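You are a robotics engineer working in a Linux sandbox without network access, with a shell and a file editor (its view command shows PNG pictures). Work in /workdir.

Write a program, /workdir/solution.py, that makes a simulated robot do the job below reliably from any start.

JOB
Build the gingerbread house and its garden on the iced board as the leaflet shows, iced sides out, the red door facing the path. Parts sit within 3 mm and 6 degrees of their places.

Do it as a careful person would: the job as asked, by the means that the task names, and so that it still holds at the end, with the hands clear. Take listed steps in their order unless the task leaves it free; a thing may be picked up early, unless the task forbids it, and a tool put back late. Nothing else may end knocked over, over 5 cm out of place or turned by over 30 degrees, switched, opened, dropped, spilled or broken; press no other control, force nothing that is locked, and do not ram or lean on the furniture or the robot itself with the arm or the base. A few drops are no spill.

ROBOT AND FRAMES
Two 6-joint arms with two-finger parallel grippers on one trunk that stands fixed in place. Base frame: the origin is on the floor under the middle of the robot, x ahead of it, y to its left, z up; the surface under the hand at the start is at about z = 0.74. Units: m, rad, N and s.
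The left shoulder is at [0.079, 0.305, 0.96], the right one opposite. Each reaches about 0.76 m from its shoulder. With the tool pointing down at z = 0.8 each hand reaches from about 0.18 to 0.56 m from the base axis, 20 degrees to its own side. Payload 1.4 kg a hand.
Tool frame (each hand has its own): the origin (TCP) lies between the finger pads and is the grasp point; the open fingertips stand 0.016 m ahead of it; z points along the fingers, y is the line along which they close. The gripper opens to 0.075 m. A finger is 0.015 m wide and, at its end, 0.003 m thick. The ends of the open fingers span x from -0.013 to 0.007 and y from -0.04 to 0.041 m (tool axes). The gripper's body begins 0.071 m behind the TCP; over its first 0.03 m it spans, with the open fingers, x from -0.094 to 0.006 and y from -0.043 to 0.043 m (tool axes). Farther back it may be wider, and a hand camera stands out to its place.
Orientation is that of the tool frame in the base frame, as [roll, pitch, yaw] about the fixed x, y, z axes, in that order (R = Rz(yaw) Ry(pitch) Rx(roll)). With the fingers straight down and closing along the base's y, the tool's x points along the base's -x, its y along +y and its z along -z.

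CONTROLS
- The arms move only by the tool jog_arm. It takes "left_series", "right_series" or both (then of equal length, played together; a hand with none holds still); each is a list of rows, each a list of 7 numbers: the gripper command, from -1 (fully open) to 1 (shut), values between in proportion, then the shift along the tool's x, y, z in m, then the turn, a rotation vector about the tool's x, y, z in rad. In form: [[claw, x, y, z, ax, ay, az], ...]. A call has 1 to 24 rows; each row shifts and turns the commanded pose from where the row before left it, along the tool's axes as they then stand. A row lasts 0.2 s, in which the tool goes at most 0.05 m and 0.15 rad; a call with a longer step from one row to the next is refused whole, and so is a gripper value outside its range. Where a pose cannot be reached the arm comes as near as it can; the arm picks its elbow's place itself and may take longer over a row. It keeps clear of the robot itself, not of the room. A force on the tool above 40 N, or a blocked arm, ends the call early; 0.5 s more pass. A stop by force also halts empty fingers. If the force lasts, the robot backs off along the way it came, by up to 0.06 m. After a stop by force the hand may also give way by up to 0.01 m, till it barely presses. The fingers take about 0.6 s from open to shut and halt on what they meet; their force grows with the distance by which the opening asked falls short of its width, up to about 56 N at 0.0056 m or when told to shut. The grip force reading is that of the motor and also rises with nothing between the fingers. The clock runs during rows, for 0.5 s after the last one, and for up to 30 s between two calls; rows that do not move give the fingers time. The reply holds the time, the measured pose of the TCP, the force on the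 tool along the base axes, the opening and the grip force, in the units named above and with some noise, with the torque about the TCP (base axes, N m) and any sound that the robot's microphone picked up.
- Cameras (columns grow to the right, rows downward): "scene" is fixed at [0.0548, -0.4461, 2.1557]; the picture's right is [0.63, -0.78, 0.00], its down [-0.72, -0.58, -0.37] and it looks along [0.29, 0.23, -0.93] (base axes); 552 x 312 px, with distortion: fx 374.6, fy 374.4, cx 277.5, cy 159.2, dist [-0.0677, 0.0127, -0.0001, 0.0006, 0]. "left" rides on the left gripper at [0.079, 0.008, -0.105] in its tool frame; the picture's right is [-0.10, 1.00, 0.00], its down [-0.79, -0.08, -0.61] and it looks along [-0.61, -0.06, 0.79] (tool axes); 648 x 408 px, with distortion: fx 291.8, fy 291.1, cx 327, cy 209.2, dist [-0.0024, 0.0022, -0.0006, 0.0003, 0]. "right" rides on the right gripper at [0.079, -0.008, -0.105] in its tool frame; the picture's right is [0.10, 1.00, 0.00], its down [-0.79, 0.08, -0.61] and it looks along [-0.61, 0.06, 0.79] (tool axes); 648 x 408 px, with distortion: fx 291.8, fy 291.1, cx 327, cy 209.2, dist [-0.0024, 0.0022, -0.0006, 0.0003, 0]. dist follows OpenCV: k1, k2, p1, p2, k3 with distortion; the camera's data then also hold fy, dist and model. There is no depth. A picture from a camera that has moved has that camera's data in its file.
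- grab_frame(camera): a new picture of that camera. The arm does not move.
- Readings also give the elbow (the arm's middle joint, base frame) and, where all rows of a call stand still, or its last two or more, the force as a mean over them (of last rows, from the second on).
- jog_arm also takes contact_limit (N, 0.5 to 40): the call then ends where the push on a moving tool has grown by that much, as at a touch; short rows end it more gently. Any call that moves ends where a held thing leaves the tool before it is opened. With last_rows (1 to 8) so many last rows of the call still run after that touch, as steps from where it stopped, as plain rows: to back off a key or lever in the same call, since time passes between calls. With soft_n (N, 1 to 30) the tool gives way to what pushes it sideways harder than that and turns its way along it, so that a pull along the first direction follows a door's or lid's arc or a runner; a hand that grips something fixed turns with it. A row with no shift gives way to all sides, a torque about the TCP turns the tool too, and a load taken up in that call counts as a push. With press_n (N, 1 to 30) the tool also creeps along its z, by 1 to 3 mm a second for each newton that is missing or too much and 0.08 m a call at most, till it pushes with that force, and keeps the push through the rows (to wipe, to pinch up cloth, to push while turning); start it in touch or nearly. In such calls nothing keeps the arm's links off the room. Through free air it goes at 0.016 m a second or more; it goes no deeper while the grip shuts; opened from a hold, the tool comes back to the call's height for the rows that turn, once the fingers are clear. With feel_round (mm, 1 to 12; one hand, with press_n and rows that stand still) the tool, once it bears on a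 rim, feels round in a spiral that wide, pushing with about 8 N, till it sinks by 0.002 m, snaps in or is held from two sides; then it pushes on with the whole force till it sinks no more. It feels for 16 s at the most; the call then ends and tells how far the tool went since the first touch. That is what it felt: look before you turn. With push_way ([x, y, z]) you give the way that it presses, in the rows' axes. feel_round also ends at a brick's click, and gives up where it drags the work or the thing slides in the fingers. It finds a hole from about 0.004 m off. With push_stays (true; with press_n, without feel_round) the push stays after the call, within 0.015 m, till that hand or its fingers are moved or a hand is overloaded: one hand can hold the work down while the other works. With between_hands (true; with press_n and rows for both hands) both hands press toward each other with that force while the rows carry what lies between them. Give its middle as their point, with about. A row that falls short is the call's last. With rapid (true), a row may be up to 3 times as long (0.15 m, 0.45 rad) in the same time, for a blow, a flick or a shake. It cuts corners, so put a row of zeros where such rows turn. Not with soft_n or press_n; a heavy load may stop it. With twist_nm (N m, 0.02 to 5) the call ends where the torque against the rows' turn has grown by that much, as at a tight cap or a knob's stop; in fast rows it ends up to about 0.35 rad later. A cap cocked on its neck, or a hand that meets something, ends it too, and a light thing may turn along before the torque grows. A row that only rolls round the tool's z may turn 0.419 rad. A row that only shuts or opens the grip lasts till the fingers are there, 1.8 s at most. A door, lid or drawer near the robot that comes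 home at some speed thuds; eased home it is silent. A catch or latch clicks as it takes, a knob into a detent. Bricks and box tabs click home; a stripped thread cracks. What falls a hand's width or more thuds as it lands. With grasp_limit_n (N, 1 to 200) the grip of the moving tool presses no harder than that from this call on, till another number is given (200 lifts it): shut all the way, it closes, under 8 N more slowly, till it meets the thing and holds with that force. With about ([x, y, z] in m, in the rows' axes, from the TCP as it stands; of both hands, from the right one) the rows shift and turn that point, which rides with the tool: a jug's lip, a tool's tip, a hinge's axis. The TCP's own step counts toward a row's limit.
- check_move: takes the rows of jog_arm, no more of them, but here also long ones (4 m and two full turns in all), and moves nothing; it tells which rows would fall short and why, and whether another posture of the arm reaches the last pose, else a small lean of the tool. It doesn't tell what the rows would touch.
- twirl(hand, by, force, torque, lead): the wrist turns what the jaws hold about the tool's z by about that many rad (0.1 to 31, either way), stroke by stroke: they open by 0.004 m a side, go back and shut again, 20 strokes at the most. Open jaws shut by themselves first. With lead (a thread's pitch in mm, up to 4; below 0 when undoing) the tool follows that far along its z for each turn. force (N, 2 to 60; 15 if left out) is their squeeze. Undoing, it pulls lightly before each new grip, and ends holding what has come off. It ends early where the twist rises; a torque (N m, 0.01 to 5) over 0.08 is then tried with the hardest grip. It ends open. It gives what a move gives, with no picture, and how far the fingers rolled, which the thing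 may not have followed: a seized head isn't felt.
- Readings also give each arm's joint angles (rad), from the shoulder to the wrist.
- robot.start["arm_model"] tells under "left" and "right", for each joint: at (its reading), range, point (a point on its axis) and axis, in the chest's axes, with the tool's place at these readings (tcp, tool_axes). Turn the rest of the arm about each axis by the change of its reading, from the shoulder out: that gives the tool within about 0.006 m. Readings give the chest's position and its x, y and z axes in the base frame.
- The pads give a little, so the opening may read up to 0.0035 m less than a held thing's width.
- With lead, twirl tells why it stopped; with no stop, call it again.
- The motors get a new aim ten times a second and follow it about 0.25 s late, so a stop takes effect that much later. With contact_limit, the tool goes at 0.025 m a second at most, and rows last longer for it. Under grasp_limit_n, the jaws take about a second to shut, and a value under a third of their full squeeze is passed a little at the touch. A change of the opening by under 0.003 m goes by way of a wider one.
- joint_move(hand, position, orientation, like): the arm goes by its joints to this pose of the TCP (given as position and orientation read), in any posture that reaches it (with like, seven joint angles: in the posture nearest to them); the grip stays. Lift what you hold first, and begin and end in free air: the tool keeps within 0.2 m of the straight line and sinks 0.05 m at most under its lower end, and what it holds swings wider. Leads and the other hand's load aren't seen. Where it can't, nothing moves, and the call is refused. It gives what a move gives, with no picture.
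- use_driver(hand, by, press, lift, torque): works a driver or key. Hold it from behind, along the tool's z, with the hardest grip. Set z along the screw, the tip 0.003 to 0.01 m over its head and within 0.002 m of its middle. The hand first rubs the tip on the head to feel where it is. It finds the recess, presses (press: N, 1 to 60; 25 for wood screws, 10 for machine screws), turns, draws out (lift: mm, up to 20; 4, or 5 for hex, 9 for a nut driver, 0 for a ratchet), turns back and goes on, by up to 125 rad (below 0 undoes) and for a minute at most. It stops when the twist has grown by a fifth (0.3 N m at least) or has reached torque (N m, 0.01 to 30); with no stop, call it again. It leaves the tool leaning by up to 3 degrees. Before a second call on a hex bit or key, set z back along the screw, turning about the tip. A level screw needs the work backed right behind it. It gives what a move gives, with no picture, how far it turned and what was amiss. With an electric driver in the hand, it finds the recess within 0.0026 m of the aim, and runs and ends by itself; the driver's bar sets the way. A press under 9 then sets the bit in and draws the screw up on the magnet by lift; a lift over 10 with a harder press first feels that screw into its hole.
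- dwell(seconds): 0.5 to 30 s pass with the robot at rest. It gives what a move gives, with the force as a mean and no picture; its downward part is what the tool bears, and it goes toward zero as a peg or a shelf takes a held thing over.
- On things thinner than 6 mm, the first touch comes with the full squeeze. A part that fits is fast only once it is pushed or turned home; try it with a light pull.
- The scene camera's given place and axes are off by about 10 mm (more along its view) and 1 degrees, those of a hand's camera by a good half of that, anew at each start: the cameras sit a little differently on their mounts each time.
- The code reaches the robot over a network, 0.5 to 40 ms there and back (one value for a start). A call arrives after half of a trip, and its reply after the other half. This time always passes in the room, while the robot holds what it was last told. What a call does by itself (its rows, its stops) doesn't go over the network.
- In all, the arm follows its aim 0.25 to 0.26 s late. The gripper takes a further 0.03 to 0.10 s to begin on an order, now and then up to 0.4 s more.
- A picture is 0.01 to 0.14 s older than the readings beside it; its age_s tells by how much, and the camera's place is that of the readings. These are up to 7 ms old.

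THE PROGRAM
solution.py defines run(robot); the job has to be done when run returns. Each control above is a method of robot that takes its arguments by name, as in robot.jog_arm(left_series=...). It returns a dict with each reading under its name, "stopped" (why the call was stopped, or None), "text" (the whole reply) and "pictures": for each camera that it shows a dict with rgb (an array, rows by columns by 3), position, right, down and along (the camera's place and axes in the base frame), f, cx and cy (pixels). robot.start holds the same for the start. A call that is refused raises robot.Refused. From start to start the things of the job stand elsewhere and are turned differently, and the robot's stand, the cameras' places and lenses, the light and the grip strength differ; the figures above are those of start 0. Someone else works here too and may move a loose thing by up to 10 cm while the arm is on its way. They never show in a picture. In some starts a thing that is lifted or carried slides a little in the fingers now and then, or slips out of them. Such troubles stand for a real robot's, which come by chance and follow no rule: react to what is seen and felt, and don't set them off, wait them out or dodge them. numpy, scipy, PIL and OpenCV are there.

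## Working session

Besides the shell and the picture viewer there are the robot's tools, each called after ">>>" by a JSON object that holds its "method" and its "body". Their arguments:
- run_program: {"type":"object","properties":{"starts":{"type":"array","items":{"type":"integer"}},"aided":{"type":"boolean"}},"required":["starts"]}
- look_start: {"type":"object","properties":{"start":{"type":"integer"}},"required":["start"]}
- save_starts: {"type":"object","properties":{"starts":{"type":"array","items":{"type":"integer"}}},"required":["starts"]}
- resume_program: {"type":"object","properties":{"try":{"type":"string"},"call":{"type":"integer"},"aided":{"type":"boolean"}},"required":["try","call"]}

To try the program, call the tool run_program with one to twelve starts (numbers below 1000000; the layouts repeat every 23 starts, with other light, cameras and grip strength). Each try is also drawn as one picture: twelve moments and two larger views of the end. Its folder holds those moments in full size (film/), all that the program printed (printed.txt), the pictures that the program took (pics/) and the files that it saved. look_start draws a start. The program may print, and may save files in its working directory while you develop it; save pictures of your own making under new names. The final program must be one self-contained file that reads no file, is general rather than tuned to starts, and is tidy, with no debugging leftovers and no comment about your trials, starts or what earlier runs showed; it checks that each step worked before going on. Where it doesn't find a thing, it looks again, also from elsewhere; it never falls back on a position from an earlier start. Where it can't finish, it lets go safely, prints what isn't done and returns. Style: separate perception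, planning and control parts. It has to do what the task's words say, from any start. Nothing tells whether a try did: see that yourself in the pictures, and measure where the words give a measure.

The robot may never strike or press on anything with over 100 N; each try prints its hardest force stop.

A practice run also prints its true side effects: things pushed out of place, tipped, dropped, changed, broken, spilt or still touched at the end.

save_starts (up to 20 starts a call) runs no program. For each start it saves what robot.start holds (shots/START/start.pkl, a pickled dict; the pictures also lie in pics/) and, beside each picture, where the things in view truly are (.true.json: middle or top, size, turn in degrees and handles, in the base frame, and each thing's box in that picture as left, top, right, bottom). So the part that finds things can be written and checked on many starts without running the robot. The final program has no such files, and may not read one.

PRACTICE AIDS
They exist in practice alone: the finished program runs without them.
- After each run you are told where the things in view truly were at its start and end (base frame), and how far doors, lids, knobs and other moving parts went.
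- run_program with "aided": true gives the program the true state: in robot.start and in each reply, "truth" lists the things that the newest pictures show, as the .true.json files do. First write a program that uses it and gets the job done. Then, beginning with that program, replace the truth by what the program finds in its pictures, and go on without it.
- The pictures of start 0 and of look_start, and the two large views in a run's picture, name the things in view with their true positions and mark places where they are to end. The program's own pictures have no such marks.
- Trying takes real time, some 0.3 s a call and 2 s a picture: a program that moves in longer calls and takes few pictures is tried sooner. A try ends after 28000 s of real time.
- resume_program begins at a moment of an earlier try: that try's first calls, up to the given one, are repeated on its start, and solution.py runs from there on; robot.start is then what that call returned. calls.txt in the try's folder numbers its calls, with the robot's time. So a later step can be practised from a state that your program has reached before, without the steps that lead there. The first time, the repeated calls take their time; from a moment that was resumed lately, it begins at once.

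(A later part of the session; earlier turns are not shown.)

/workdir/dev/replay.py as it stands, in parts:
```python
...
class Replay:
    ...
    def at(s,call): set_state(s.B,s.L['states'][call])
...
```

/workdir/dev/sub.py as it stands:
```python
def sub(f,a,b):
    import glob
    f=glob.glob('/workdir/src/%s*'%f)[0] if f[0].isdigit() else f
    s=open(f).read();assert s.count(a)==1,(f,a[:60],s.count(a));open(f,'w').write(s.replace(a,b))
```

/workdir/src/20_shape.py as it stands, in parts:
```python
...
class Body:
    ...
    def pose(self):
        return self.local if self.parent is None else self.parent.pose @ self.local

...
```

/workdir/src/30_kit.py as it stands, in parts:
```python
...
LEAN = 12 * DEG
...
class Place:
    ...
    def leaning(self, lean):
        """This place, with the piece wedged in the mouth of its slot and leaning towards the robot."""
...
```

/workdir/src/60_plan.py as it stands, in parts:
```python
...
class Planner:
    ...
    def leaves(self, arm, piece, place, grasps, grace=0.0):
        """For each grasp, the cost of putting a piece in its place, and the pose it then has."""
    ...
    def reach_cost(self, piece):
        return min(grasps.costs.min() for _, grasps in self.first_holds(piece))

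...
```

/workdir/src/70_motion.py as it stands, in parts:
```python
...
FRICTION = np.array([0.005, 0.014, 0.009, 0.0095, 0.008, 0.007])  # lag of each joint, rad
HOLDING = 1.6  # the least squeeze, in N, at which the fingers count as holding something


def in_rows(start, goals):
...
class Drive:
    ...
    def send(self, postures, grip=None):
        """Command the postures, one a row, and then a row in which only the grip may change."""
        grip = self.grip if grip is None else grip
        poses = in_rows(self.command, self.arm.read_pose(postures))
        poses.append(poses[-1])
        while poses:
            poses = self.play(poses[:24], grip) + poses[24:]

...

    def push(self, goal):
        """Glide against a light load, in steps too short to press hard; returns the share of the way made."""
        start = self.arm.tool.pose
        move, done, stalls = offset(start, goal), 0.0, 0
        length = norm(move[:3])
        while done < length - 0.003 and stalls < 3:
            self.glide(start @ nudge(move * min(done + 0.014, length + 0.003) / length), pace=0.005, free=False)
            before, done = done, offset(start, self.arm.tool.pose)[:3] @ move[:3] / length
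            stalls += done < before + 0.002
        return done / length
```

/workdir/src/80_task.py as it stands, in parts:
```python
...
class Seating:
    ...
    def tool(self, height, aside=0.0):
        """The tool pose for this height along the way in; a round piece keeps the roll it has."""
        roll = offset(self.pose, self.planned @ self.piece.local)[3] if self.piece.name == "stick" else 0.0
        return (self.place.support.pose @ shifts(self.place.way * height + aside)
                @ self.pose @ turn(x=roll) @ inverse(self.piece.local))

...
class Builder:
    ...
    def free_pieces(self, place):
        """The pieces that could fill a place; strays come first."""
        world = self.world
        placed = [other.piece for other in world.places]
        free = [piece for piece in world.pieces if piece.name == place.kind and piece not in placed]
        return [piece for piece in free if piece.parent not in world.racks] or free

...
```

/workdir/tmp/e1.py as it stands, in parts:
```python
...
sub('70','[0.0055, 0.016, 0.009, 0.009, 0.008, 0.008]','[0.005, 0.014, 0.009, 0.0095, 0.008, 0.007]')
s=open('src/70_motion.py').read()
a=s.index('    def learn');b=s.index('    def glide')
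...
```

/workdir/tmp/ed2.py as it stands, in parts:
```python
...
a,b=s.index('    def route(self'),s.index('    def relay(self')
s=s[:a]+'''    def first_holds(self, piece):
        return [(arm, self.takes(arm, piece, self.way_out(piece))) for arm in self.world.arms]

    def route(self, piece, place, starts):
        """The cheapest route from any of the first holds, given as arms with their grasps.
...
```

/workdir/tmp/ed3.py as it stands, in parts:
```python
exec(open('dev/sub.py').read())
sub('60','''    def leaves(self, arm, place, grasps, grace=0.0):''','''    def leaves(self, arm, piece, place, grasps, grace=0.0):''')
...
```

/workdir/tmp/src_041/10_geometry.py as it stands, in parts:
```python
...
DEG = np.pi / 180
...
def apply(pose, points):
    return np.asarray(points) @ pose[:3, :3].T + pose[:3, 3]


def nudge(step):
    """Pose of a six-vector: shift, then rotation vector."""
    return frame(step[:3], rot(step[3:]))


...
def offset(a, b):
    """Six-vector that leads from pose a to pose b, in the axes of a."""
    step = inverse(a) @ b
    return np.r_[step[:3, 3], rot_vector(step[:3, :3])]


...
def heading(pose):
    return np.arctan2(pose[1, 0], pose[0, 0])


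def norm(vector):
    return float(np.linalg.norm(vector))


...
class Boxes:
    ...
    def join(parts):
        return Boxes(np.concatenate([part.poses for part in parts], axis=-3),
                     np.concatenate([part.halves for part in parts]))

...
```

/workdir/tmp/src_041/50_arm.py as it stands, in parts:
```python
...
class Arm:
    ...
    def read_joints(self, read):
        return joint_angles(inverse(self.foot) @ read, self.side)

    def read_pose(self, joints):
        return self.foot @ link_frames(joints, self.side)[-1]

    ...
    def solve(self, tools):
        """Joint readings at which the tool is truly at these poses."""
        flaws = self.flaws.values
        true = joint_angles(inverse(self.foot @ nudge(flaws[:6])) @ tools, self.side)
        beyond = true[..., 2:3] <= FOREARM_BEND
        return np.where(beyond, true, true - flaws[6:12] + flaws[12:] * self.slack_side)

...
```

>>> {"method": "run_program", "body": {"starts": [24,32,49,37,67,35,62,27], "aided": true}}

```text
start 24: the program ran to its end; ended at 162 s after 71 calls; force stops 0; side effects: none; picture: runs/048_start24/film.png
truly, at the start (base frame, m): gingerbread door gable middle [0.607, 0.392, 0.806], turned -76.0 degrees; gingerbread window gable middle [0.642, 0.254, 0.806], turned -76.0 degrees; gingerbread side wall middle [0.502, 0.365, 0.775], turned -76.0 degrees; gingerbread side wall middle [0.537, 0.228, 0.775], turned -76.0 degrees; gingerbread roof panel middle [0.554, 0.379, 0.79], turned -76.0 degrees; gingerbread roof panel middle [0.59, 0.241, 0.79], turned -76.0 degrees; peppermint stick middle [0.582, -0.381, 0.771], turned 4.0 degrees; tall gingerbread tree middle [0.527, -0.306, 0.791], turned -86.0 degrees; small gingerbread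 tree middle [0.532, -0.38, 0.781], turned -86.0 degrees; gingerbread fence middle [0.473, -0.308, 0.769], turned -86.0 degrees; gingerbread fence middle [0.478, -0.385, 0.769], turned -86.0 degrees; candy cane middle [0.482, -0.45, 0.784], turned -86.0 degrees; candy cane middle [0.537, -0.457, 0.784], turned -86.0 degrees; iced house board middle [0.505, -0.05, 0.753], turned -90.0 degrees; garden piece rack middle [0.53, -0.384, 0.755], turned -86.0 degrees; wall panel rack middle [0.572, 0.31, 0.749], turned -76.0 degrees
truly, at the end (base frame, m): gingerbread door gable middle [0.594, 0.392, 0.806], turned -74.0 degrees; gingerbread window gable middle [0.633, 0.256, 0.806], turned -74.0 degrees; gingerbread side wall middle [0.487, 0.361, 0.775], turned -74.0 degrees; gingerbread side wall middle [0.529, 0.226, 0.775], turned -74.0 degrees; gingerbread roof panel middle [0.542, 0.377, 0.79], turned -74.0 degrees; gingerbread roof panel middle [0.581, 0.241, 0.79], turned -74.0 degrees; peppermint stick middle [0.582, -0.381, 0.771], turned 4.0 degrees; tall gingerbread tree middle [0.527, -0.306, 0.791], turned -86.0 degrees; small gingerbread tree middle [0.532, -0.38, 0.781], turned -86.0 degrees; gingerbread fence middle [0.473, -0.308, 0.769], turned -86.0 degrees; gingerbread fence middle [0.478, -0.385, 0.769], turned -86.0 degrees; candy cane middle [0.482, -0.45, 0.784], turned -86.0 degrees; candy cane middle [0.537, -0.457, 0.784], turned -86.0 degrees
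Trying again: the left hand does not get round the panel rack.
Trying again: no way to bring the back gable to its place.
Trying again: no way to bring the back gable to its place.
Trying again: no way to bring the back gable to its place.
Trying again: no way to bring the back gable to its place.
Trying again: no way to bring the back gable to its place.
Trying again: no way to bring the back gable to its place.
Trying again: no way to bring the back gable to its place.
== call 71 t=162 real=194 end; pictures 15
MISSING ['back gable', 'front gable', 'left wall', 'right wall', 'left roof', 'right roof', 'ridge', 'left cane', 'right cane', 'left tree', 'right tr

start 32: the program ran to its end; ended at 186 s after 87 calls; force stops 0; side effects: none; picture: runs/048_start32/film.png
truly, at the start (base frame, m): gingerbread door gable middle [0.639, 0.426, 0.806], turned -80.0 degrees; gingerbread window gable middle [0.663, 0.286, 0.806], turned -80.0 degrees; gingerbread side wall middle [0.532, 0.407, 0.775], turned -80.0 degrees; gingerbread side wall middle [0.557, 0.268, 0.775], turned -80.0 degrees; gingerbread roof panel middle [0.586, 0.417, 0.79], turned -80.0 degrees; gingerbread roof panel middle [0.61, 0.277, 0.79], turned -80.0 degrees; peppermint stick middle [0.534, -0.298, 0.771], turned 14.0 degrees; tall gingerbread tree middle [0.467, -0.234, 0.791], turned -76.0 degrees; small gingerbread tree middle [0.484, -0.306, 0.781], turned -76.0 degrees; gingerbread fence middle [0.414, -0.245, 0.769], turned -76.0 degrees; gingerbread fence middle [0.432, -0.321, 0.769], turned -76.0 degrees; candy cane middle [0.447, -0.384, 0.784], turned -76.0 degrees; candy cane middle [0.502, -0.381, 0.784], turned -76.0 degrees; garden piece rack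 middle [0.483, -0.31, 0.755], turned -76.0 degrees; iced house board middle [0.505, 0.0, 0.753], turned -90.0 degrees; gingerbread leaflet middle [0.764, -0.236, 0.873], turned -88.0 degrees
truly, at the end (base frame, m): gingerbread door gable middle [0.621, 0.426, 0.806], turned -79.0 degrees; gingerbread window gable middle [0.649, 0.288, 0.806], turned -79.0 degrees; gingerbread side wall middle [0.512, 0.406, 0.775], turned -79.0 degrees; gingerbread side wall middle [0.542, 0.267, 0.775], turned -79.0 degrees; gingerbread roof panel middle [0.568, 0.416, 0.79], turned -79.0 degrees; gingerbread roof panel middle [0.595, 0.278, 0.79], turned -79.0 degrees; peppermint stick middle [0.534, -0.298, 0.771], turned 14.0 degrees; tall gingerbread tree middle [0.467, -0.234, 0.791], turned -76.0 degrees; small gingerbread tree middle [0.484, -0.306, 0.781], turned -76.0 degrees; gingerbread fence middle [0.414, -0.245, 0.769], turned -76.0 degrees; gingerbread fence middle [0.432, -0.321, 0.769], turned -76.0 degrees; candy cane middle [0.447, -0.384, 0.784], turned -76.0 degrees; candy cane middle [0.502, -0.381, 0.784], turned -76.0 degrees; garden piece rack middle [0.483, -0.31, 0.755], turned -76.0 degrees
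Trying again: no way to bring the back gable to its place.
Trying again: no way to bring the back gable to its place.
Trying again: no way to bring the back gable to its place.
Trying again: no way to bring the back gable to its place.
Trying again: no way to bring the back gable to its place.
Trying again: no way to bring the back gable to its place.
Trying again: no way to bring the back gable to its place.
Trying again: no way to bring the back gable to its place.
== call 87 t=186 real=208 end; pictures 18
MISSING ['back gable', 'front gable', 'left wall', 'right wall', 'left roof', 'right roof', 'ridge', 'left cane', 'right cane', 'left tree', 'right tr

start 49: the program ran to its end; ended at 869 s after 428 calls; force stops 0; side effects: none; picture: runs/048_start49/film.png
truly, at the start (base frame, m): gingerbread door gable middle [0.532, 0.384, 0.806], turned -108.0 degrees; gingerbread window gable middle [0.487, 0.25, 0.806], turned -108.0 degrees; gingerbread side wall middle [0.43, 0.419, 0.775], turned -108.0 degrees; gingerbread side wall middle [0.385, 0.284, 0.775], turned -108.0 degrees; gingerbread roof panel middle [0.481, 0.401, 0.79], turned -108.0 degrees; gingerbread roof panel middle [0.436, 0.267, 0.79], turned -108.0 degrees; peppermint stick middle [0.619, -0.291, 0.771], turned 17.0 degrees; tall gingerbread tree middle [0.548, -0.232, 0.791], turned -73.0 degrees; small gingerbread tree middle [0.57, -0.302, 0.781], turned -73.0 degrees; gingerbread fence middle [0.496, -0.246, 0.769], turned -73.0 degrees; gingerbread fence middle [0.519, -0.32, 0.769], turned -73.0 degrees; candy cane middle [0.538, -0.382, 0.784], turned -73.0 degrees; candy cane middle [0.593, -0.376, 0.784], turned -73.0 degrees; wall panel rack middle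 [0.459, 0.334, 0.749], turned -108.0 degrees
truly, at the end (base frame, m): gingerbread door gable middle [0.55, 0.001, 0.815], turned -89.0 degrees; gingerbread window gable middle [0.63, 0.001, 0.815], turned 91.0 degrees; gingerbread side wall middle [0.591, -0.041, 0.795], turned 0.0 degrees; gingerbread side wall middle [0.59, 0.043, 0.795], turned -179.0 degrees; gingerbread roof panel middle [0.591, -0.034, 0.845], turned 0.0 degrees; gingerbread roof panel middle [0.59, 0.035, 0.845], turned -180.0 degrees; peppermint stick middle [0.395, -0.064, 0.746], turned 176.0 degrees; tall gingerbread tree middle [0.547, -0.227, 0.791], turned -72.0 degrees; small gingerbread tree middle [0.569, -0.296, 0.781], turned -72.0 degrees; gingerbread fence middle [0.495, -0.24, 0.769], turned -72.0 degrees; gingerbread fence middle [0.517, -0.314, 0.769], turned -72.0 degrees; candy cane middle [0.538, -0.376, 0.784], turned -71.0 degrees; candy cane middle [0.592, -0.37, 0.784], turned -72.0 degrees; wall panel rack middle [0.458, 0.334, 0.749], turned -108.0 degrees
   SLID fit30 [-1  0  4  1 -5 -3]
Trying again: the right hand does not get round the stick.
   TRACK FAILED    fit88 N 383l: stick 23/0.48, left finger 144/0.77, left finger 146/0.88, right finger 43/0.77, right finger 55/0.31 | left hand 0.7
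Trying again: the stick cannot be made out in the fingers.
  !! call 385 STOPPED stopped in row 9 (right hand): the held thing left the tool; the commanded pose is now the measured one
  !! call 385 heard: thud
Trying again: no way to bring the ridge to its place.
Trying again: no way to bring the ridge to its place.
Trying again: no way to bring the ridge to its place.
== call 428 t=869 real=955 end; pictures 117
MISSING ['ridge', 'left cane', 'right cane', 'left tree', 'right tree', 'left fence', 'right fence'] cpu 309

start 37: the program ran to its end; ended at 941 s after 611 calls; force stops 0; side effects: none; picture: runs/048_start37/film.png
truly, at the start (base frame, m): gingerbread door gable middle [0.461, 0.336, 0.806], turned -97.0 degrees; gingerbread window gable middle [0.445, 0.195, 0.806], turned -97.0 degrees; gingerbread side wall middle [0.354, 0.348, 0.775], turned -97.0 degrees; gingerbread side wall middle [0.337, 0.207, 0.775], turned -97.0 degrees; gingerbread roof panel middle [0.407, 0.342, 0.79], turned -97.0 degrees; gingerbread roof panel middle [0.391, 0.201, 0.79], turned -97.0 degrees; peppermint stick middle [0.427, -0.332, 0.771], turned -4.0 degrees; tall gingerbread tree middle [0.383, -0.251, 0.791], turned -94.0 degrees; small gingerbread tree middle [0.378, -0.325, 0.781], turned -94.0 degrees; gingerbread fence middle [0.329, -0.245, 0.769], turned -94.0 degrees; gingerbread fence middle [0.324, -0.323, 0.769], turned -94.0 degrees; candy cane middle [0.319, -0.388, 0.784], turned -94.0 degrees; candy cane middle [0.372, -0.401, 0.784], turned -94.0 degrees; wall panel rack middle [0.399, 0.272, 0.749], turned -97.0 degrees; garden piece rack middle [0.376, -0.329, 0.755], turned -94.0 degrees; iced house board middle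 [0.505, -0.05, 0.753], turned -90.0 degrees
truly, at the end (base frame, m): gingerbread door gable middle [0.501, -0.05, 0.815], turned -89.0 degrees; gingerbread window gable middle [0.58, -0.05, 0.815], turned 91.0 degrees; gingerbread side wall middle [0.541, -0.092, 0.795], turned 0.0 degrees; gingerbread side wall middle [0.54, -0.008, 0.795], turned -180.0 degrees; gingerbread roof panel middle [0.541, -0.084, 0.845], turned 0.0 degrees; gingerbread roof panel middle [0.541, -0.015, 0.845], turned -180.0 degrees; peppermint stick middle [0.54, -0.05, 0.88], turned 101.0 degrees; tall gingerbread tree middle [0.46, 0.037, 0.799], turned -90.0 degrees; small gingerbread tree middle [0.46, -0.138, 0.789], turned -92.0 degrees; gingerbread fence middle [0.413, 0.008, 0.777], turned -90.0 degrees; gingerbread fence middle [0.413, -0.108, 0.777], turned -90.0 degrees; candy cane middle [0.451, -0.005, 0.792], turned 90.0 degrees; candy cane middle [0.451, -0.095, 0.792], turned -91.0 degrees; garden piece rack middle [0.377, -0.329, 0.755], turned -94.0 degrees; wall panel rack middle [0.399, 0.272, 0.749], turned -97.0 degrees
   SLID fit34 [ 1  0 -3 23 -4 -3]
   SLID fit72 [  0   1   1  98  -4 -55]
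   SLID fit114 [ -1   1  -1  -2 -62 -10]
== call 611 t=941 real=856 end; pictures 209
MISSING [] cpu 78

start 67: the program ran to its end; ended at 1048 s after 640 calls; force stops 0; side effects: none; picture: runs/048_start67/film.png
truly, at the start (base frame, m): gingerbread door gable middle [0.443, 0.328, 0.806], turned -109.0 degrees; gingerbread window gable middle [0.396, 0.194, 0.806], turned -109.0 degrees; gingerbread side wall middle [0.341, 0.364, 0.775], turned -109.0 degrees; gingerbread side wall middle [0.294, 0.23, 0.775], turned -109.0 degrees; gingerbread roof panel middle [0.392, 0.346, 0.79], turned -109.0 degrees; gingerbread roof panel middle [0.345, 0.212, 0.79], turned -109.0 degrees; peppermint stick middle [0.547, -0.378, 0.771], turned -31.0 degrees; tall gingerbread tree middle [0.544, -0.286, 0.791], turned -121.0 degrees; small gingerbread tree middle [0.506, -0.349, 0.781], turned -121.0 degrees; gingerbread fence middle [0.499, -0.256, 0.769], turned -121.0 degrees; gingerbread fence middle [0.459, -0.323, 0.769], turned -121.0 degrees; candy cane middle [0.426, -0.379, 0.784], turned -121.0 degrees; candy cane middle [0.467, -0.415, 0.784], turned -121.0 degrees; wall panel rack middle [0.368, 0.279, 0.749], turned -109.0 degrees; iced house board middle [0.505, -0.05, 0.753], turned -90.0 degrees; garden piece rack middle [0.502, -0.352, 0.755], turned -121.0 degrees
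truly, at the end (base frame, m): gingerbread door gable middle [0.5, -0.05, 0.814], turned -91.0 degrees; gingerbread window gable middle [0.58, -0.05, 0.814], turned 89.0 degrees; gingerbread side wall middle [0.539, -0.093, 0.795], turned 0.0 degrees; gingerbread side wall middle [0.541, -0.007, 0.795], turned 180.0 degrees; gingerbread roof panel middle [0.54, -0.084, 0.845], turned 0.0 degrees; gingerbread roof panel middle [0.539, -0.016, 0.845], turned 180.0 degrees; peppermint stick middle [0.539, -0.05, 0.88], turned -90.0 degrees; tall gingerbread tree middle [0.46, 0.038, 0.799], turned -90.0 degrees; small gingerbread tree middle [0.46, -0.139, 0.789], turned -90.0 degrees; gingerbread fence middle [0.413, 0.008, 0.777], turned -91.0 degrees; gingerbread fence middle [0.413, -0.108, 0.777], turned -90.0 degrees; candy cane middle [0.451, -0.095, 0.792], turned -91.0 degrees; candy cane middle [0.451, -0.005, 0.792], turned 90.0 degrees; wall panel rack middle [0.368, 0.279, 0.749], turned -109.0 degrees; garden piece rack middle [0.498, -0.349, 0.755], turned -121.0 degrees
   SLID fit76 [  0  -1   2 -77   2  51]
  !! call 433 left hand out of reach, approached as far as the arm can: row 6 (row 6: the arm would meet the other arm; short by 0.021 m and 0.0 rad)
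  !! call 436 right hand out of reach, approached as far as the arm can: row 3 (row 3: the arm would meet the other arm; short by 0.016 m and 0.017 ra
 s438(2.4 -0.7 22.3)  !! call 439 right hand out of reach, approached as far as the arm can: row 1 (row 1: the arm would meet the other arm; short by 
 p439(0.9 0.6 24.9)F2  !! call 441 right hand out of reach, approached as far as the arm can: row 1 (row 1: the arm would meet the other arm; short by
 p441(-5.6 7.8 85.6)F5   SLID fit110 [-6  0 -8 16  5 15]
  !! call 610 left hand out of reach, approached as far as the arm can: row 1 (row 1: joint 4 at its end (1 is at the shoulder); short by 0.021 m and 
   TRACK FAILED    fit163 N 611r 612l: fence 59/0.44, board 775/0.82, door gable 176/0.88, window gable 90/0.98, roof 1566/0.95, roof 356/0.98, wall 2
Trying again: the fence cannot be made out in the fingers.
== call 640 t=1048 real=987 end; pictures 212
MISSING [] cpu 95

start 35: the program ran to its end; ended at 1810 s after 1022 calls; force stops 0; side effects: none; picture: runs/048_start35/film.png
truly, at the start (base frame, m): gingerbread door gable middle [0.408, 0.36, 0.806], turned -74.0 degrees; gingerbread window gable middle [0.446, 0.224, 0.806], turned -74.0 degrees; gingerbread side wall middle [0.304, 0.331, 0.775], turned -74.0 degrees; gingerbread side wall middle [0.342, 0.194, 0.775], turned -74.0 degrees; gingerbread roof panel middle [0.356, 0.346, 0.79], turned -74.0 degrees; gingerbread roof panel middle [0.394, 0.209, 0.79], turned -74.0 degrees; peppermint stick middle [0.613, -0.374, 0.771], turned -5.0 degrees; tall gingerbread tree middle [0.569, -0.292, 0.791], turned -95.0 degrees; small gingerbread tree middle [0.563, -0.366, 0.781], turned -95.0 degrees; gingerbread fence middle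 [0.516, -0.286, 0.769], turned -95.0 degrees; gingerbread fence middle [0.509, -0.364, 0.769], turned -95.0 degrees; candy cane middle [0.504, -0.428, 0.784], turned -95.0 degrees; candy cane middle [0.557, -0.443, 0.784], turned -95.0 degrees; wall panel rack middle [0.375, 0.277, 0.749], turned -74.0 degrees; garden piece rack middle [0.561, -0.37, 0.755], turned -95.0 degrees
truly, at the end (base frame, m): gingerbread door gable middle [0.499, -0.049, 0.815], turned -91.0 degrees; gingerbread window gable middle [0.579, -0.049, 0.814], turned 89.0 degrees; gingerbread side wall middle [0.54, -0.008, 0.795], turned -180.0 degrees; gingerbread side wall middle [0.539, -0.092, 0.795], turned 0.0 degrees; gingerbread roof panel middle [0.539, -0.083, 0.845], turned 0.0 degrees; gingerbread roof panel middle [0.54, -0.015, 0.845], turned -180.0 degrees; peppermint stick middle [0.539, -0.049, 0.88], turned 90.0 degrees; tall gingerbread tree middle [0.57, -0.292, 0.791], turned -94.0 degrees; small gingerbread tree middle [0.565, -0.365, 0.781], turned -94.0 degrees; gingerbread fence middle [0.516, -0.285, 0.769], turned -93.0 degrees; gingerbread fence middle [0.51, -0.363, 0.769], turned -94.0 degrees; candy cane middle [0.44, -0.073, 0.792], turned 134.0 degrees; candy cane middle [0.559, -0.441, 0.784], turned -93.0 degrees; wall panel rack middle [0.375, 0.277, 0.749], turned -74.0 degrees
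 s252(12.3 0.2 11.1) p253(10.3 0.9 7.9 ~1.2)F3 p255(8.3 1.2 10.3 ~1.2)F3 s257(8.0 1.1 10.8 ~1.0) p259(10.7 -0.5 8.9 ~1.5)F3 p261(9.8 0.3 9.8 ~1.3)F3 s
 s314(12.4 1.1 11.5) p315(10.6 1.4 7.6 ~1.3)F3 p317(9.5 0.8 9.2 ~1.2)F3 s319(9.3 1.1 9.5 ~1.2) p321(8.4 1.3 11.2 ~1.6)F4 p323(9.9 0.3 9.4 ~1.4)F5 s325
 s376(14.6 1.3 12.1) p377(8.3 2.3 8.6 ~1.2)F3 p379(10.3 0.7 9.1 ~1.7)F4 s381(10.3 1.4 9.2 ~1.7) p383(9.3 -0.0 11.1 ~1.6)F4 p385(10.9 -0.6 9.1 ~1.5)F3 
 s437(13.1 1.1 12.3) p438(7.0 2.7 8.2 ~0.9)F3 p440(8.9 0.8 8.9 ~1.2)F4 s442(9.5 1.7 9.6 ~1.4) p444(10.8 0.4 9.1 ~1.7)F4 p446(11.2 0.7 8.7 ~1.7)F4 s448
 s498(12.1 2.9 14.5) p499(8.4 2.2 7.2 ~1.0)F3 p501(8.1 2.5 8.0 ~0.9)F3 s503(8.4 3.6 8.5 ~1.0) p505(9.9 1.2 9.5 ~1.4)F3 p507(9.7 2.0 9.9 ~1.5)F2 s509(9
Trying again: the right hand does not get round the stick.
Trying again: the cane is nowhere to be seen.
Trying again: the cane is nowhere to be seen.
Trying again: the cane is nowhere to be seen.
== call 1022 t=1810 real=1808 end; pictures 351
MISSING ['left cane', 'right cane', 'left tree', 'right tree', 'left fence', 'right fence'] cpu 324

start 62: the program ran to its end; ended at 34 s after 12 calls; force stops 0; side effects: none; picture: runs/048_start62/film.png
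truly, at the start (base frame, m): gingerbread door gable middle [0.564, 0.227, 0.806], turned -113.0 degrees; gingerbread window gable middle [0.509, 0.096, 0.806], turned -113.0 degrees; gingerbread side wall middle [0.465, 0.269, 0.775], turned -113.0 degrees; gingerbread side wall middle [0.41, 0.138, 0.775], turned -113.0 degrees; gingerbread roof panel middle [0.515, 0.248, 0.79], turned -113.0 degrees; gingerbread roof panel middle [0.46, 0.117, 0.79], turned -113.0 degrees; peppermint stick middle [0.553, -0.478, 0.771], turned 3.0 degrees; tall gingerbread tree middle [0.499, -0.403, 0.791], turned -87.0 degrees; small gingerbread tree middle [0.502, -0.477, 0.781], turned -87.0 degrees; gingerbread fence middle [0.445, -0.403, 0.769], turned -87.0 degrees; gingerbread fence middle [0.449, -0.481, 0.769], turned -87.0 degrees; candy cane middle [0.452, -0.546, 0.784], turned -87.0 degrees; candy cane middle [0.506, -0.553, 0.784], turned -87.0 degrees; wall panel rack middle [0.487, 0.182, 0.749], turned -113.0 degrees; garden piece rack middle [0.501, -0.481, 0.755], turned -87.0 degrees
truly, at the end (base frame, m): gingerbread door gable middle [0.564, 0.227, 0.806], turned -113.0 degrees; gingerbread window gable middle [0.509, 0.096, 0.806], turned -113.0 degrees; gingerbread side wall middle [0.465, 0.269, 0.775], turned -113.0 degrees; gingerbread side wall middle [0.41, 0.138, 0.775], turned -113.0 degrees; gingerbread roof panel middle [0.515, 0.248, 0.79], turned -113.0 degrees; gingerbread roof panel middle [0.46, 0.117, 0.79], turned -113.0 degrees; peppermint stick middle [0.553, -0.478, 0.771], turned 3.0 degrees; tall gingerbread tree middle [0.499, -0.403, 0.791], turned -87.0 degrees; small gingerbread tree middle [0.502, -0.477, 0.781],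 turned -87.0 degrees; gingerbread fence middle [0.445, -0.403, 0.769], turned -87.0 degrees; gingerbread fence middle [0.449, -0.481, 0.769], turned -87.0 degrees; candy cane middle [0.452, -0.546, 0.784], turned -87.0 degrees; candy cane middle [0.506, -0.553, 0.784], turned -87.0 degrees
Trying again: no way to bring the back gable to its place.
Trying again: no way to bring the back gable to its place.
Trying again: no way to bring the back gable to its place.
Trying again: no way to bring the back gable to its place.
Trying again: no way to bring the back gable to its place.
Trying again: no way to bring the back gable to its place.
Trying again: no way to bring the back gable to its place.
Trying again: no way to bring the back gable to its place.
== call 12 t=34 real=53 end; pictures 4
MISSING ['back gable', 'front gable', 'left wall', 'right wall', 'left roof', 'right roof', 'ridge', 'left cane', 'right cane', 'left tree', 'right tr

start 27: the program ran to its end; ended at 328 s after 170 calls; force stops 0; side effects: none; picture: runs/048_start27/film.png
truly, at the start (base frame, m): gingerbread door gable middle [0.609, 0.23, 0.806], turned -96.0 degrees; gingerbread window gable middle [0.594, 0.089, 0.806], turned -96.0 degrees; gingerbread side wall middle [0.502, 0.242, 0.775], turned -96.0 degrees; gingerbread side wall middle [0.486, 0.1, 0.775], turned -96.0 degrees; gingerbread roof panel middle [0.556, 0.236, 0.79], turned -96.0 degrees; gingerbread roof panel middle [0.54, 0.094, 0.79], turned -96.0 degrees; peppermint stick middle [0.418, -0.443, 0.771], turned 21.0 degrees; tall gingerbread tree middle [0.343, -0.388, 0.791], turned -69.0 degrees; small gingerbread tree middle [0.37, -0.457, 0.781], turned -69.0 degrees; gingerbread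 fence middle [0.292, -0.406, 0.769], turned -69.0 degrees; gingerbread fence middle [0.321, -0.479, 0.769], turned -69.0 degrees; candy cane middle [0.344, -0.539, 0.784], turned -69.0 degrees; candy cane middle [0.398, -0.529, 0.784], turned -69.0 degrees; garden piece rack middle [0.37, -0.462, 0.755], turned -69.0 degrees; iced house board middle [0.505, -0.15, 0.753], turned -90.0 degrees; wall panel rack middle [0.548, 0.165, 0.749], turned -96.0 degrees
truly, at the end (base frame, m): gingerbread door gable middle [0.598, 0.232, 0.806], turned -96.0 degrees; gingerbread window gable middle [0.58, -0.151, 0.815], turned 90.0 degrees; gingerbread side wall middle [0.488, 0.244, 0.775], turned -96.0 degrees; gingerbread side wall middle [0.472, 0.103, 0.775], turned -96.0 degrees; gingerbread roof panel middle [0.544, 0.237, 0.79], turned -96.0 degrees; gingerbread roof panel middle [0.529, 0.097, 0.79], turned -96.0 degrees; peppermint stick middle [0.418, -0.443, 0.771], turned 21.0 degrees; tall gingerbread tree middle [0.343, -0.388, 0.791], turned -69.0 degrees; gingerbread fence middle [0.292, -0.406, 0.769], turned -69.0 degrees; candy cane middle [0.398, -0.529, 0.784], turned -69.0 degrees; garden piece rack middle [0.37, -0.462, 0.755], turned -69.0 degrees
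   SLID fit14 [-2 -1 -4 -8 -1  2]
Trying again: no way to bring the front gable to its place.
Trying again: no way to bring the front gable to its place.
Trying again: no way to bring the front gable to its place.
Trying again: no way to bring the front gable to its place.
Trying again: no way to bring the front gable to its place.
Trying again: no way to bring the front gable to its place.
Trying again: no way to bring the front gable to its place.
Trying again: no way to bring the front gable to its place.
== call 170 t=328 real=351 end; pictures 38
MISSING ['front gable', 'left wall', 'right wall', 'left roof', 'right roof', 'ridge', 'left cane', 'right cane', 'left tree', 'right tree', 'left fen
```

```bash
cd /workdir; cut -c1-200 runs/048_start32/notes.txt | head -14; cat dev/moves.py | head -20; python3 dev/moves.py 048_start32 22 40 | cut -c1-170
```

```text
REJ   fit0 R 0s: board 268/0.26 | scene camera 1.3/2, board 3.9/48
REJ   fit1 R 0s: board 210/0.30 | scene camera 2.1/4, board 11.7/39
REJ   fit2 R 0s: board 166/0.15 | scene camera 1.4/5, board 31.7/37
REJ   fit5 R 0s: leaflet 153/0.42 | leaflet 24.1/46
REJ   fit6 R 0s: leaflet 152/0.42 | scene camera 1.1/2, leaflet 30.4/45
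REJ   fit7 R 0s: leaflet 113/0.09 | scene camera 1.1/1, leaflet 21.7/29
 > 0 locate board 
REJ   fit10 R 3s: board 269/0.25 | board 7.5/46
REJ   fit11 R 3s: board 227/0.27 | board 7.6/30
REJ   fit12 R 3s: board 70/1.00 | board 2.8/6
 > 5 locate garden rack 
 > 8 locate board 
 > 10 locate panel rack 
REJ   fit17 R 14s: leaflet 55/0.00 | leaflet 2.8/63
"""moves.py RUN [c0 c1] : each change in the true pose of a thing on the board, relative to the board (mm, board axes)"""
import sys,pickle,zlib,glob,numpy as np
L=pickle.loads(zlib.decompress(open(sorted(glob.glob('/workdir/runs/%s*'%sys.argv[1]))[0]+'/log.pkl','rb').read()))
b=next(t for n,kw,k in L['log'] for t in k.get('truth') or [] if 'board' in t['name'])['centre']
c0,c1=(int(sys.argv[2]),int(sys.argv[3])) if len(sys.argv)>3 else (0,9999)
NOM={'Gb':('window',0,75.8,49.5),'Gf':('door',0,-4.7,49.5),'Wl':('side wall',-42.25,35.55,29.5),'Wr':('side wall',42.25,35.55,29.5),'Rl':('roof',-34.3,35.55,80),'Rr':('roof',34.3,35.55,80),'St':('pepper',0,35.55,115.4),
 'Cl':('cane',-44.3,-54,27),'Cr':('cane',44.3,-54,27),'Tl':('tall',-88.6,-45,34),'Tr':('small',88.6,-45,24),'Fl':('fence',-58.25,-92.3,11),'Fr':('fence',58.25,-92.3,11)}
last={}
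for i,(n,kw,k) in enumerate(L['log']):
    c=i+1+L['call0'];out=[]
    for key,(name,x,y,z) in NOM.items():
        for t in k.get('truth') or []:
            if name in t['name'] and 'rack' not in t['name']:
                p=np.array(t['centre']);d=np.array([b[1]-p[1],p[0]-b[0],p[2]-0.765])*1e3-(x,y,z)
                if np.linalg.norm(d)<12:
                    v=np.r_[d,t['tilt']]
                    if key not in last or np.abs(v-last[key]).max()>0.9: out.append('%s(%.0f %.0f %.0f t%d)'%(key,*v));last[key]=v
    if out and c0<=c<=c1: print(c,' '.join(out),end=' | ')
print()
```

```bash
cd /workdir; grep -v '^REJ' runs/048_start32/notes.txt | cut -c1-200 | sed -n 5,12p; cat > dev/calls.py <<'E'
"""calls.py RUN c0 c1 : per call, commanded and measured shift of the tool (mm), force, opening"""
import sys,pickle,zlib,glob,numpy as np
from scipy.spatial.transform import Rotation as Ro
L=pickle.loads(zlib.decompress(open(sorted(glob.glob('/workdir/runs/%s*'%sys.argv[1]))[0]+'/log.pkl','rb').read()))
c0,c1=int(sys.argv[2]),int(sys.argv[3]);prev=L['start'];cmd={};I=lambda v:' '.join('%d'%round(x) for x in v)
for h in('left','right'): cmd[h]=(np.array(prev[h+'_position']),Ro.from_euler('xyz',prev[h+'_orientation']))
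for i,(n,kw,k) in enumerate(L['log']):
    c=i+1+L['call0']
    if n!='jog_arm':
        if c0<=c<=c1: print(c,'pic',kw['camera'][0],end='; ')
        continue
    h='left' if 'left_series' in kw else 'right';p,R=cmd[h]
    for r in kw[h+'_series']: p=p+R.apply(r[1:4]);R=R*Ro.from_rotvec(r[4:])
    m=np.array(k[h+'_position']);cmd[h]=(m,Ro.from_euler('xyz',k[h+'_orientation'])) if k['stopped'] else (p,R)
    if c0<=c<=c1: print(c,h[0],'n%d'%len(kw[h+'_series']),'at',I(m*1e3),'by',I((m-prev[h+'_position'])*1e3),'lag',I((p-m)*1e3),'F',I(k[h+'_force']),'w%.1f/%.1f'%(k[h+'_grip_width']*1e3,k[h+'_finger_force']))
    prev=k
E
python3 dev/calls.py 048_start32 20 38
```

```text
 > 14 shove panel rack [ -39. -110.    0.   -0.    0.    0.]
 > 32 locate panel rack 
 > 36 shove panel rack [-31. -90.   0.   0.  -0.  -0.]
 > 55 locate panel rack 
 > 59 shove panel rack [-31. -90.   0.  -0.   0.  -0.]
 > 81 locate panel rack 
Trying again: no way to bring the back gable to its place.
Trying again: no way to bring the back gable to its place.
20 l n6 at 543 342 827 by 36 41 -74 lag 3 4 -4 F -3 0 1 w21.0/0.1
21 pic l; 22 l n6 at 541 353 786 by -2 11 -40 lag -3 3 -9 F 3 0 0 w21.0/0.1
23 pic l; 24 l n3 at 541 354 784 by 0 1 -2 lag -3 2 -9 F -1 0 1 w21.0/0.0
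25 l n4 at 534 352 780 by -7 -2 -4 lag 2 2 9 F 3 0 0 w21.0/0.0
26 l n5 at 531 355 781 by -3 3 1 lag -9 3 5 F 3 -1 -1 w21.0/0.4
27 l n5 at 529 356 782 by -2 0 1 lag -15 3 3 F 4 0 0 w21.0/1.1
28 l n5 at 528 356 783 by -1 0 1 lag -16 4 3 F 4 0 -1 w21.0/0.6
29 l n5 at 527 356 783 by -1 0 0 lag -17 3 2 F 4 -1 0 w21.0/1.0
30 l n5 at 527 356 783 by 0 0 0 lag -19 3 -1 F 3 -2 1 w21.1/0.8
31 l n5 at 534 353 784 by 7 -3 2 lag -2 -2 -4 F -2 0 1 w21.1/0.1
32 l n8 at 536 340 825 by 1 -13 41 lag 3 -1 13 F -1 0 -1 w21.1/0.0
33 l n24 at 447 361 965 by -89 21 140 lag 3 -3 -4 F -3 0 -1 w21.1/0.0
34 l n8 at 467 367 925 by 20 6 -40 lag 3 -3 -5 F -1 0 0 w21.1/0.1
35 l n2 at 467 368 926 by 0 1 1 lag 1 -1 0 F 0 0 0 w74.5/0.0
36 pic l; 37 l n24 at 498 346 898 by 31 -23 -28 lag 0 2 -3 F -2 0 -2 w74.5/0.1
38 l n5 at 508 349 895 by 10 4 -3 lag -1 3 -4 F -2 -2 -1 w74.5/0.1
```

```bash
cd /workdir; cat > tmp/ed4.py <<'E'
exec(open('dev/sub.py').read())
s=open('src/70_motion.py').read()
a=s.index('    def push(self')
s=s[:a]+'''    def push(self, goal):
        """Glide against a load, to which the joints give way; returns the share of the way that was made."""
        arm, start = self.arm, self.arm.tool.pose
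        move, done = offset(start, goal), 0.0
        length = norm(move[:3])
        for _ in range(30):
            if done > length - 0.003 or norm(offset(arm.read_pose(arm.joints), self.command)[:3]) > STRAIN:
                break
            change = arm.solve(start @ nudge(move * min((done + 0.012) / length, 1))) - arm.solve(arm.tool.pose)
            self.send(arm.read_joints(self.command) + np.outer((0.33, 0.67, 1), change))
            done = offset(start, arm.tool.pose)[:3] @ move[:3] / length
        return done / length
'''
open('src/70_motion.py','w').write(s)
sub('70','''HOLDING = 1.6  # the least squeeze, in N, at which the fingers count as holding something
''','''HOLDING = 1.6  # the least squeeze, in N, at which the fingers count as holding something
STRAIN = 0.055  # a tool that lags by this much pushes with some 10 N
''')
E
python3 tmp/ed4.py; cut -c1-200 runs/048_start62/notes.txt | head -12;  cat > tmp/q4.py <<'E'
exec(open('/workdir/dev/replay.py').read())
R=Replay(sys.argv[1]);R.at(int(sys.argv[2]));W=R.W;B=R.B;PL=B.planner
print(W.board.pose[:3,3],heading(W.board.pose)/DEG,[b.name for b in W.unknown],W.leaflet.pose[:3,3],[(r.pose[:2,3],heading(r.pose)/DEG) for r in W.racks])
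pl=W.places[0];p=B.free_pieces(pl)[0];print(PL.reach_cost(p));G=PL.grasps[p.name]
for place in (pl,pl.leaning(LEAN),pl.leaning(16*DEG)):
    print([PL.leaves(a,p,place,G)[0].min() for a in W.arms])
E
python3 tmp/q4.py 048_start62 12
```

```text
 > 0 locate board 
 > 2 locate garden rack 
 > 5 locate board 
 > 7 locate panel rack 
Trying again: no way to bring the back gable to its place.
Trying again: no way to bring the back gable to its place.
Trying again: no way to bring the back gable to its place.
Trying again: no way to bring the back gable to its place.
Trying again: no way to bring the back gable to its place.
Trying again: no way to bring the back gable to its place.
Trying again: no way to bring the back gable to its place.
Trying again: no way to bring the back gable to its place.
[ 0.566 -0.15   0.765] -90.28804493088396 [] [ 0.74  -0.292  0.744] [(array([0.497, 0.182]), np.float64(-113.07062597589996)), (array([ 0.509, -0.48 ]), np.float64(-87.76197129173192))]
0.2687716267052682
[np.float64(inf), np.float64(inf)]
[np.float64(inf), np.float64(inf)]
[np.float64(2.968318582317613), np.float64(2.702004133230259)]
```

```bash
cd /workdir; for n in 49 37 35 27; do grep -A3 'insert VIA' runs/048_start$n/notes.txt | head -4| cut -c1-250; python3 dev/moves.py 048_start$n 0 75 | cut -c1-300; done
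```

```text
 > insert VIA 2.9 
 s33(-1.6 -3.8 9.8) p34(0.4 1.8 4.6)F5 p36(0.5 -1.1 2.9)F4 s38(-0.4 -0.1 3.5) p40(-1.5 -0.6 -1.1)F2 s42(0.0 -0.4 -0.8) > 42 stand_up left 
 placed52(0.0 -0.4 0.6)
== call 52 t=92 real=123 back gable
44 Gb(0 -3 0 t2) | 45 Gb(0 -1 0 t0) | 47 Gb(0 1 0 t2) | 48 Gb(0 0 0 t1) | 49 Gb(0 -1 0 t0) | 
 > insert VIA 3.1 
 s35(-2.1 -4.9 10.0) p36(-0.9 -0.9 -1.4)F4 s38(-1.0 -0.1 -1.4) > 38 stand_up left 
 placed51(-0.9 -0.3 0.2)
== call 51 t=88 real=111 back gable
42 Gb(-1 -1 0 t0) | 
 > insert VIA 3.1 
 s33(-1.4 -4.3 10.7) p34(0.2 1.6 5.2)F4 p36(1.0 -1.3 4.0)F5 s38(-1.3 0.8 3.9) p40(-0.3 -1.0 -0.5)F5 s42(-0.6 0.0 -1.1) > 42 stand_up left 
 placed56(-0.1 -0.1 0.4)
== call 56 t=98 real=126 back gable
44 Gb(0 -10 2 t9) | 45 Gb(0 -3 0 t3) | 46 Gb(0 -6 0 t6) | 47 Gb(0 -3 0 t2) | 48 Gb(0 -1 0 t0) | 75 Gf(2 -2 11 t1) | 
 > insert VIA 2.6 
 s77(2.2 1.8 16.0) p78(1.4 3.1 4.5)F3 p79(0.8 8.2 5.3)F1 p81(0.9 -0.3 -0.1)F2 s83(0.2 -0.1 -0.3) > 83 stand_up right 
 placed96(0.3 -0.0 0.6)
== call 96 t=171 real=228 back gable
```

```bash
cd /workdir; grep -v '^REJ' runs/048_start35/notes.txt | cut -c1-190 | sed -n '28,42p;52,80p'
```

```text
 > hand_over 6.4 r(w7 -61,53 z+10+0-3 y+0+10+0 c2.2)
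 > insert 0.6 
 s252(12.3 0.2 11.1) p253(10.3 0.9 7.9 ~1.2)F3 p255(8.3 1.2 10.3 ~1.2)F3 s257(8.0 1.1 10.8 ~1.0) p259(10.7 -0.5 8.9 ~1.5)F3 p261(9.8 0.3 9.8 ~1.3)F3 s263(9.3 0.6 10.1 ~1.3) p265(9.9 0.1 10.0
 > insert 0.6 
 s314(12.4 1.1 11.5) p315(10.6 1.4 7.6 ~1.3)F3 p317(9.5 0.8 9.2 ~1.2)F3 s319(9.3 1.1 9.5 ~1.2) p321(8.4 1.3 11.2 ~1.6)F4 p323(9.9 0.3 9.4 ~1.4)F5 s325(9.3 0.3 9.8 ~1.4) p327(9.9 -0.2 10.1 ~1
 > insert 0.8 
 s376(14.6 1.3 12.1) p377(8.3 2.3 8.6 ~1.2)F3 p379(10.3 0.7 9.1 ~1.7)F4 s381(10.3 1.4 9.2 ~1.7) p383(9.3 -0.0 11.1 ~1.6)F4 p385(10.9 -0.6 9.1 ~1.5)F3 s387(10.1 -0.0 9.4 ~1.5) p389(8.8 0.6 11
 > insert 0.6 
 s437(13.1 1.1 12.3) p438(7.0 2.7 8.2 ~0.9)F3 p440(8.9 0.8 8.9 ~1.2)F4 s442(9.5 1.7 9.6 ~1.4) p444(10.8 0.4 9.1 ~1.7)F4 p446(11.2 0.7 8.7 ~1.7)F4 s448(10.7 0.8 8.7 ~1.7) p450(9.6 0.3 10.6 ~1
 > insert 0.5 
 s498(12.1 2.9 14.5) p499(8.4 2.2 7.2 ~1.0)F3 p501(8.1 2.5 8.0 ~0.9)F3 s503(8.4 3.6 8.5 ~1.0) p505(9.9 1.2 9.5 ~1.4)F3 p507(9.7 2.0 9.9 ~1.5)F2 s509(9.3 2.3 10.0 ~1.5) p511(9.4 1.7 10.4 ~1.5
 > insert 0.4 
 s559(14.0 4.1 10.6) p560(8.9 4.4 7.8 ~0.9)F4 p562(5.5 3.3 6.9)F2 s564(4.5 4.5 6.9 ~0.6) p565(4.6 5.1 7.6 ~1.7)F4 s567(5.3 5.1 7.2 ~1.8) p569(3.0 2.3 1.4)F2 p570(2.3 4.6 1.6 ~0.7)F3 s572(0.7
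 > 588 inspect  
   misses back gable(-0.5 2.3 0.1) front gable(-0.3 3.2 0.2) left wall(0.5 1.4 -0.3) right wall(0.0 1.6 0.5) left roof(-1.3 5.6 -0.0) right roof(0.6 5.7 -0.0)
 > 688 locate garden rack 
 > take 3.6 r(w11 21,11 z-3+0-10 y+0-10+0 c1.6)
Trying again: the right hand does not get round the stick.
 > take 3.7 r(w11 -21,11 z+3+0-10 y+0+10+0 c1.7)
   723 pinch right 10.8 -> 10.5 mm 3.2 N
 > insert 0.3 
   SLID fit148 [  1   0   3 -22   0  13]
 s731(1.6 -0.2 7.4) p732(1.3 0.7 -0.6)F1 s734(1.1 1.1 -1.4) s737(1.1 0.3 0.3) s740(0.1 0.4 -0.2) placed744(0.1 0.5 -0.4)
== call 744 t=1084 real=1207 ridge
 > take VIA 4.2 r(w8 7,60 z-3+0-10 y+0+10+0 c0.4)
 > insert VIA 3.8 
 s770(-0.1 0.2 18.2) p771(2.1 3.5 11.4)F5 p773(2.9 0.7 10.6)F5 s775(-0.3 -1.4 11.0) p777(2.0 -0.9 1.8)F1 s779(0.4 -0.0 1.7) placed783(-2.1 -1.9 -0.3)
== call 783 t=1149 real=1263 right cane
 > take 0.7 l(w8 8,59 z-9+0-5 y+0-10+0 c0.3)
 > insert 0.3 
  !! call 800 STOPPED stopped in row 8 (left hand): the held thing left the tool; the commanded pose is now the measured one
Trying again: a piece has slipped out of the fingers.
 > 800 search cane 
Trying again: the cane is nowhere to be seen.
 > 831 search cane 
Trying again: the cane is nowhere to be seen.
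 > 858 search cane 
Trying again: the cane is nowhere to be seen.
 > 885 search cane 
Trying again: the cane is nowhere to be seen.
 > 912 search cane 
Trying again: the cane is nowhere to be seen.
 > 939 search cane 
Trying again: the cane is nowhere to be seen.
```

```bash
cd /workdir; python3 dev/calls.py 048_start35 788 800 | cut -c1-150; python3 dev/moves.py 048_start35 60 255 | cut -c1-1200;  grep -v '^REJ' runs/048_start35/notes.txt | cut -c1-260 | sed -n '20,27p'
```

```text
788 l n2 at 357 -13 959 by 1 1 0 lag -1 -1 0 F 0 0 0 w22.1/0.1
789 pic l; 790 l n9 at 405 -52 855 by 48 -39 -103 lag 4 -4 0 F -1 1 1 w22.1/0.0
791 pic l; 792 l n3 at 402 -56 854 by -3 -4 -1 lag -3 -2 -6 F 0 0 1 w22.1/0.0
793 l n6 at 434 -78 836 by 32 -22 -18 lag 0 -2 -5 F -1 0 0 w22.1/0.2
794 pic l; 795 l n3 at 434 -82 835 by -1 -4 -1 lag 0 -6 -2 F 0 1 0 w22.1/0.1
796 l n2 at 434 -82 835 by 1 1 0 lag -1 -2 0 F 0 0 0 w7.8/9.4
797 l n7 at 430 -76 839 by -5 5 4 lag 6 -10 32 F 4 -3 -5 w7.8/8.6
798 l n4 at 431 -76 840 by 1 0 1 lag 8 -11 36 F 2 -2 -6 w7.8/8.4
799 l n4 at 431 -76 840 by 0 1 0 lag 8 -11 36 F 3 -2 -5 w7.8/8.6
800 l n24 at 411 -58 889 by -20 18 49 lag 37 49 -2 F -1 2 1 w5.9/0.0
75 Gf(2 -2 11 t1) | 78 Gf(0 1 0 t1) | 81 Gf(0 -0 0 t0) | 116 Gb(-1 -1 0 t0) Gf(-1 -1 0 t1) Wl(-1 -2 12 t1) | 117 Gb(0 -1 0 t0) Gf(0 -0 0 t0) Wl(0 0 1 t0) | 148 Gb(0 0 0 t1) Gf(0 1 0 t1) | 149 Gb(0 -1 0 t0) Gf(0 -0 0 t0) | 150 Gf(-1 -0 0 t0) | 151 Gf(0 -0 0 t0) Wr(-0 -1 10 t0) | 152 Wr(1 0 1 t1) | 185 Gb(0 0 0 t1) Gf(0 1 0 t1) Rl(0 2 -0 t45) | 188 Gb(0 0 0 t0) Gf(0 1 0 t0) Wr(1 0 1 t0) Rl(0 1 -0 t45) | 191 Gb(0 -1 0 t0) | 200 Gb(0 0 0 t0) Gf(0 2 0 t1) Rl(0 2 -0 t45) | 253 Gb(0 1 0 t1) Gf(-1 2 0 t2) Wr(-0 0 1 t2) Rl(-1 3 -0 t45) Rr(9 1 7 t45) | 254 Gf(-1 3 0 t2) | 255 Gb(0 1 0 t2) Gf(-1 3 0 t4) Rl(-1 4 -0 t45) |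 
 > insert 0.7 
 s147(-0.7 1.4 36.4) p148(0.5 0.6 27.7)F2 p150(-0.6 -1.3 20.6)F1 p151(-0.9 -1.3 8.8)F1 p152(-0.0 -0.2 -0.5)F3 s154(1.0 0.8 0.1) placed158(1.0 0.9 -0.0)
== call 158 t=268 real=291 right wall
 > take 2.0 r(w7 62,56 z-7+0-7 y+0-10+0 c1.4)
 > insert 0.3 
 s184(-12.0 -0.6 6.4 ~0.8) p185(-0.7 1.0 0.6)F1 s187(-1.0 1.8 -0.0) s190(-1.2 1.3 0.1) s193(-1.1 1.2 0.1) s196(-1.1 1.2 0.0) s199(-1.1 1.3 0.0) placed203(-0.8 1.7 0.0)
== call 203 t=325 real=346 left roof
 > take 6.8 l(w7 15,73 z-3+0-10 y+0-10+0 c0.4) r(w7 -61,53 z+10+0-3 y+0+10+0 c2.2)
```

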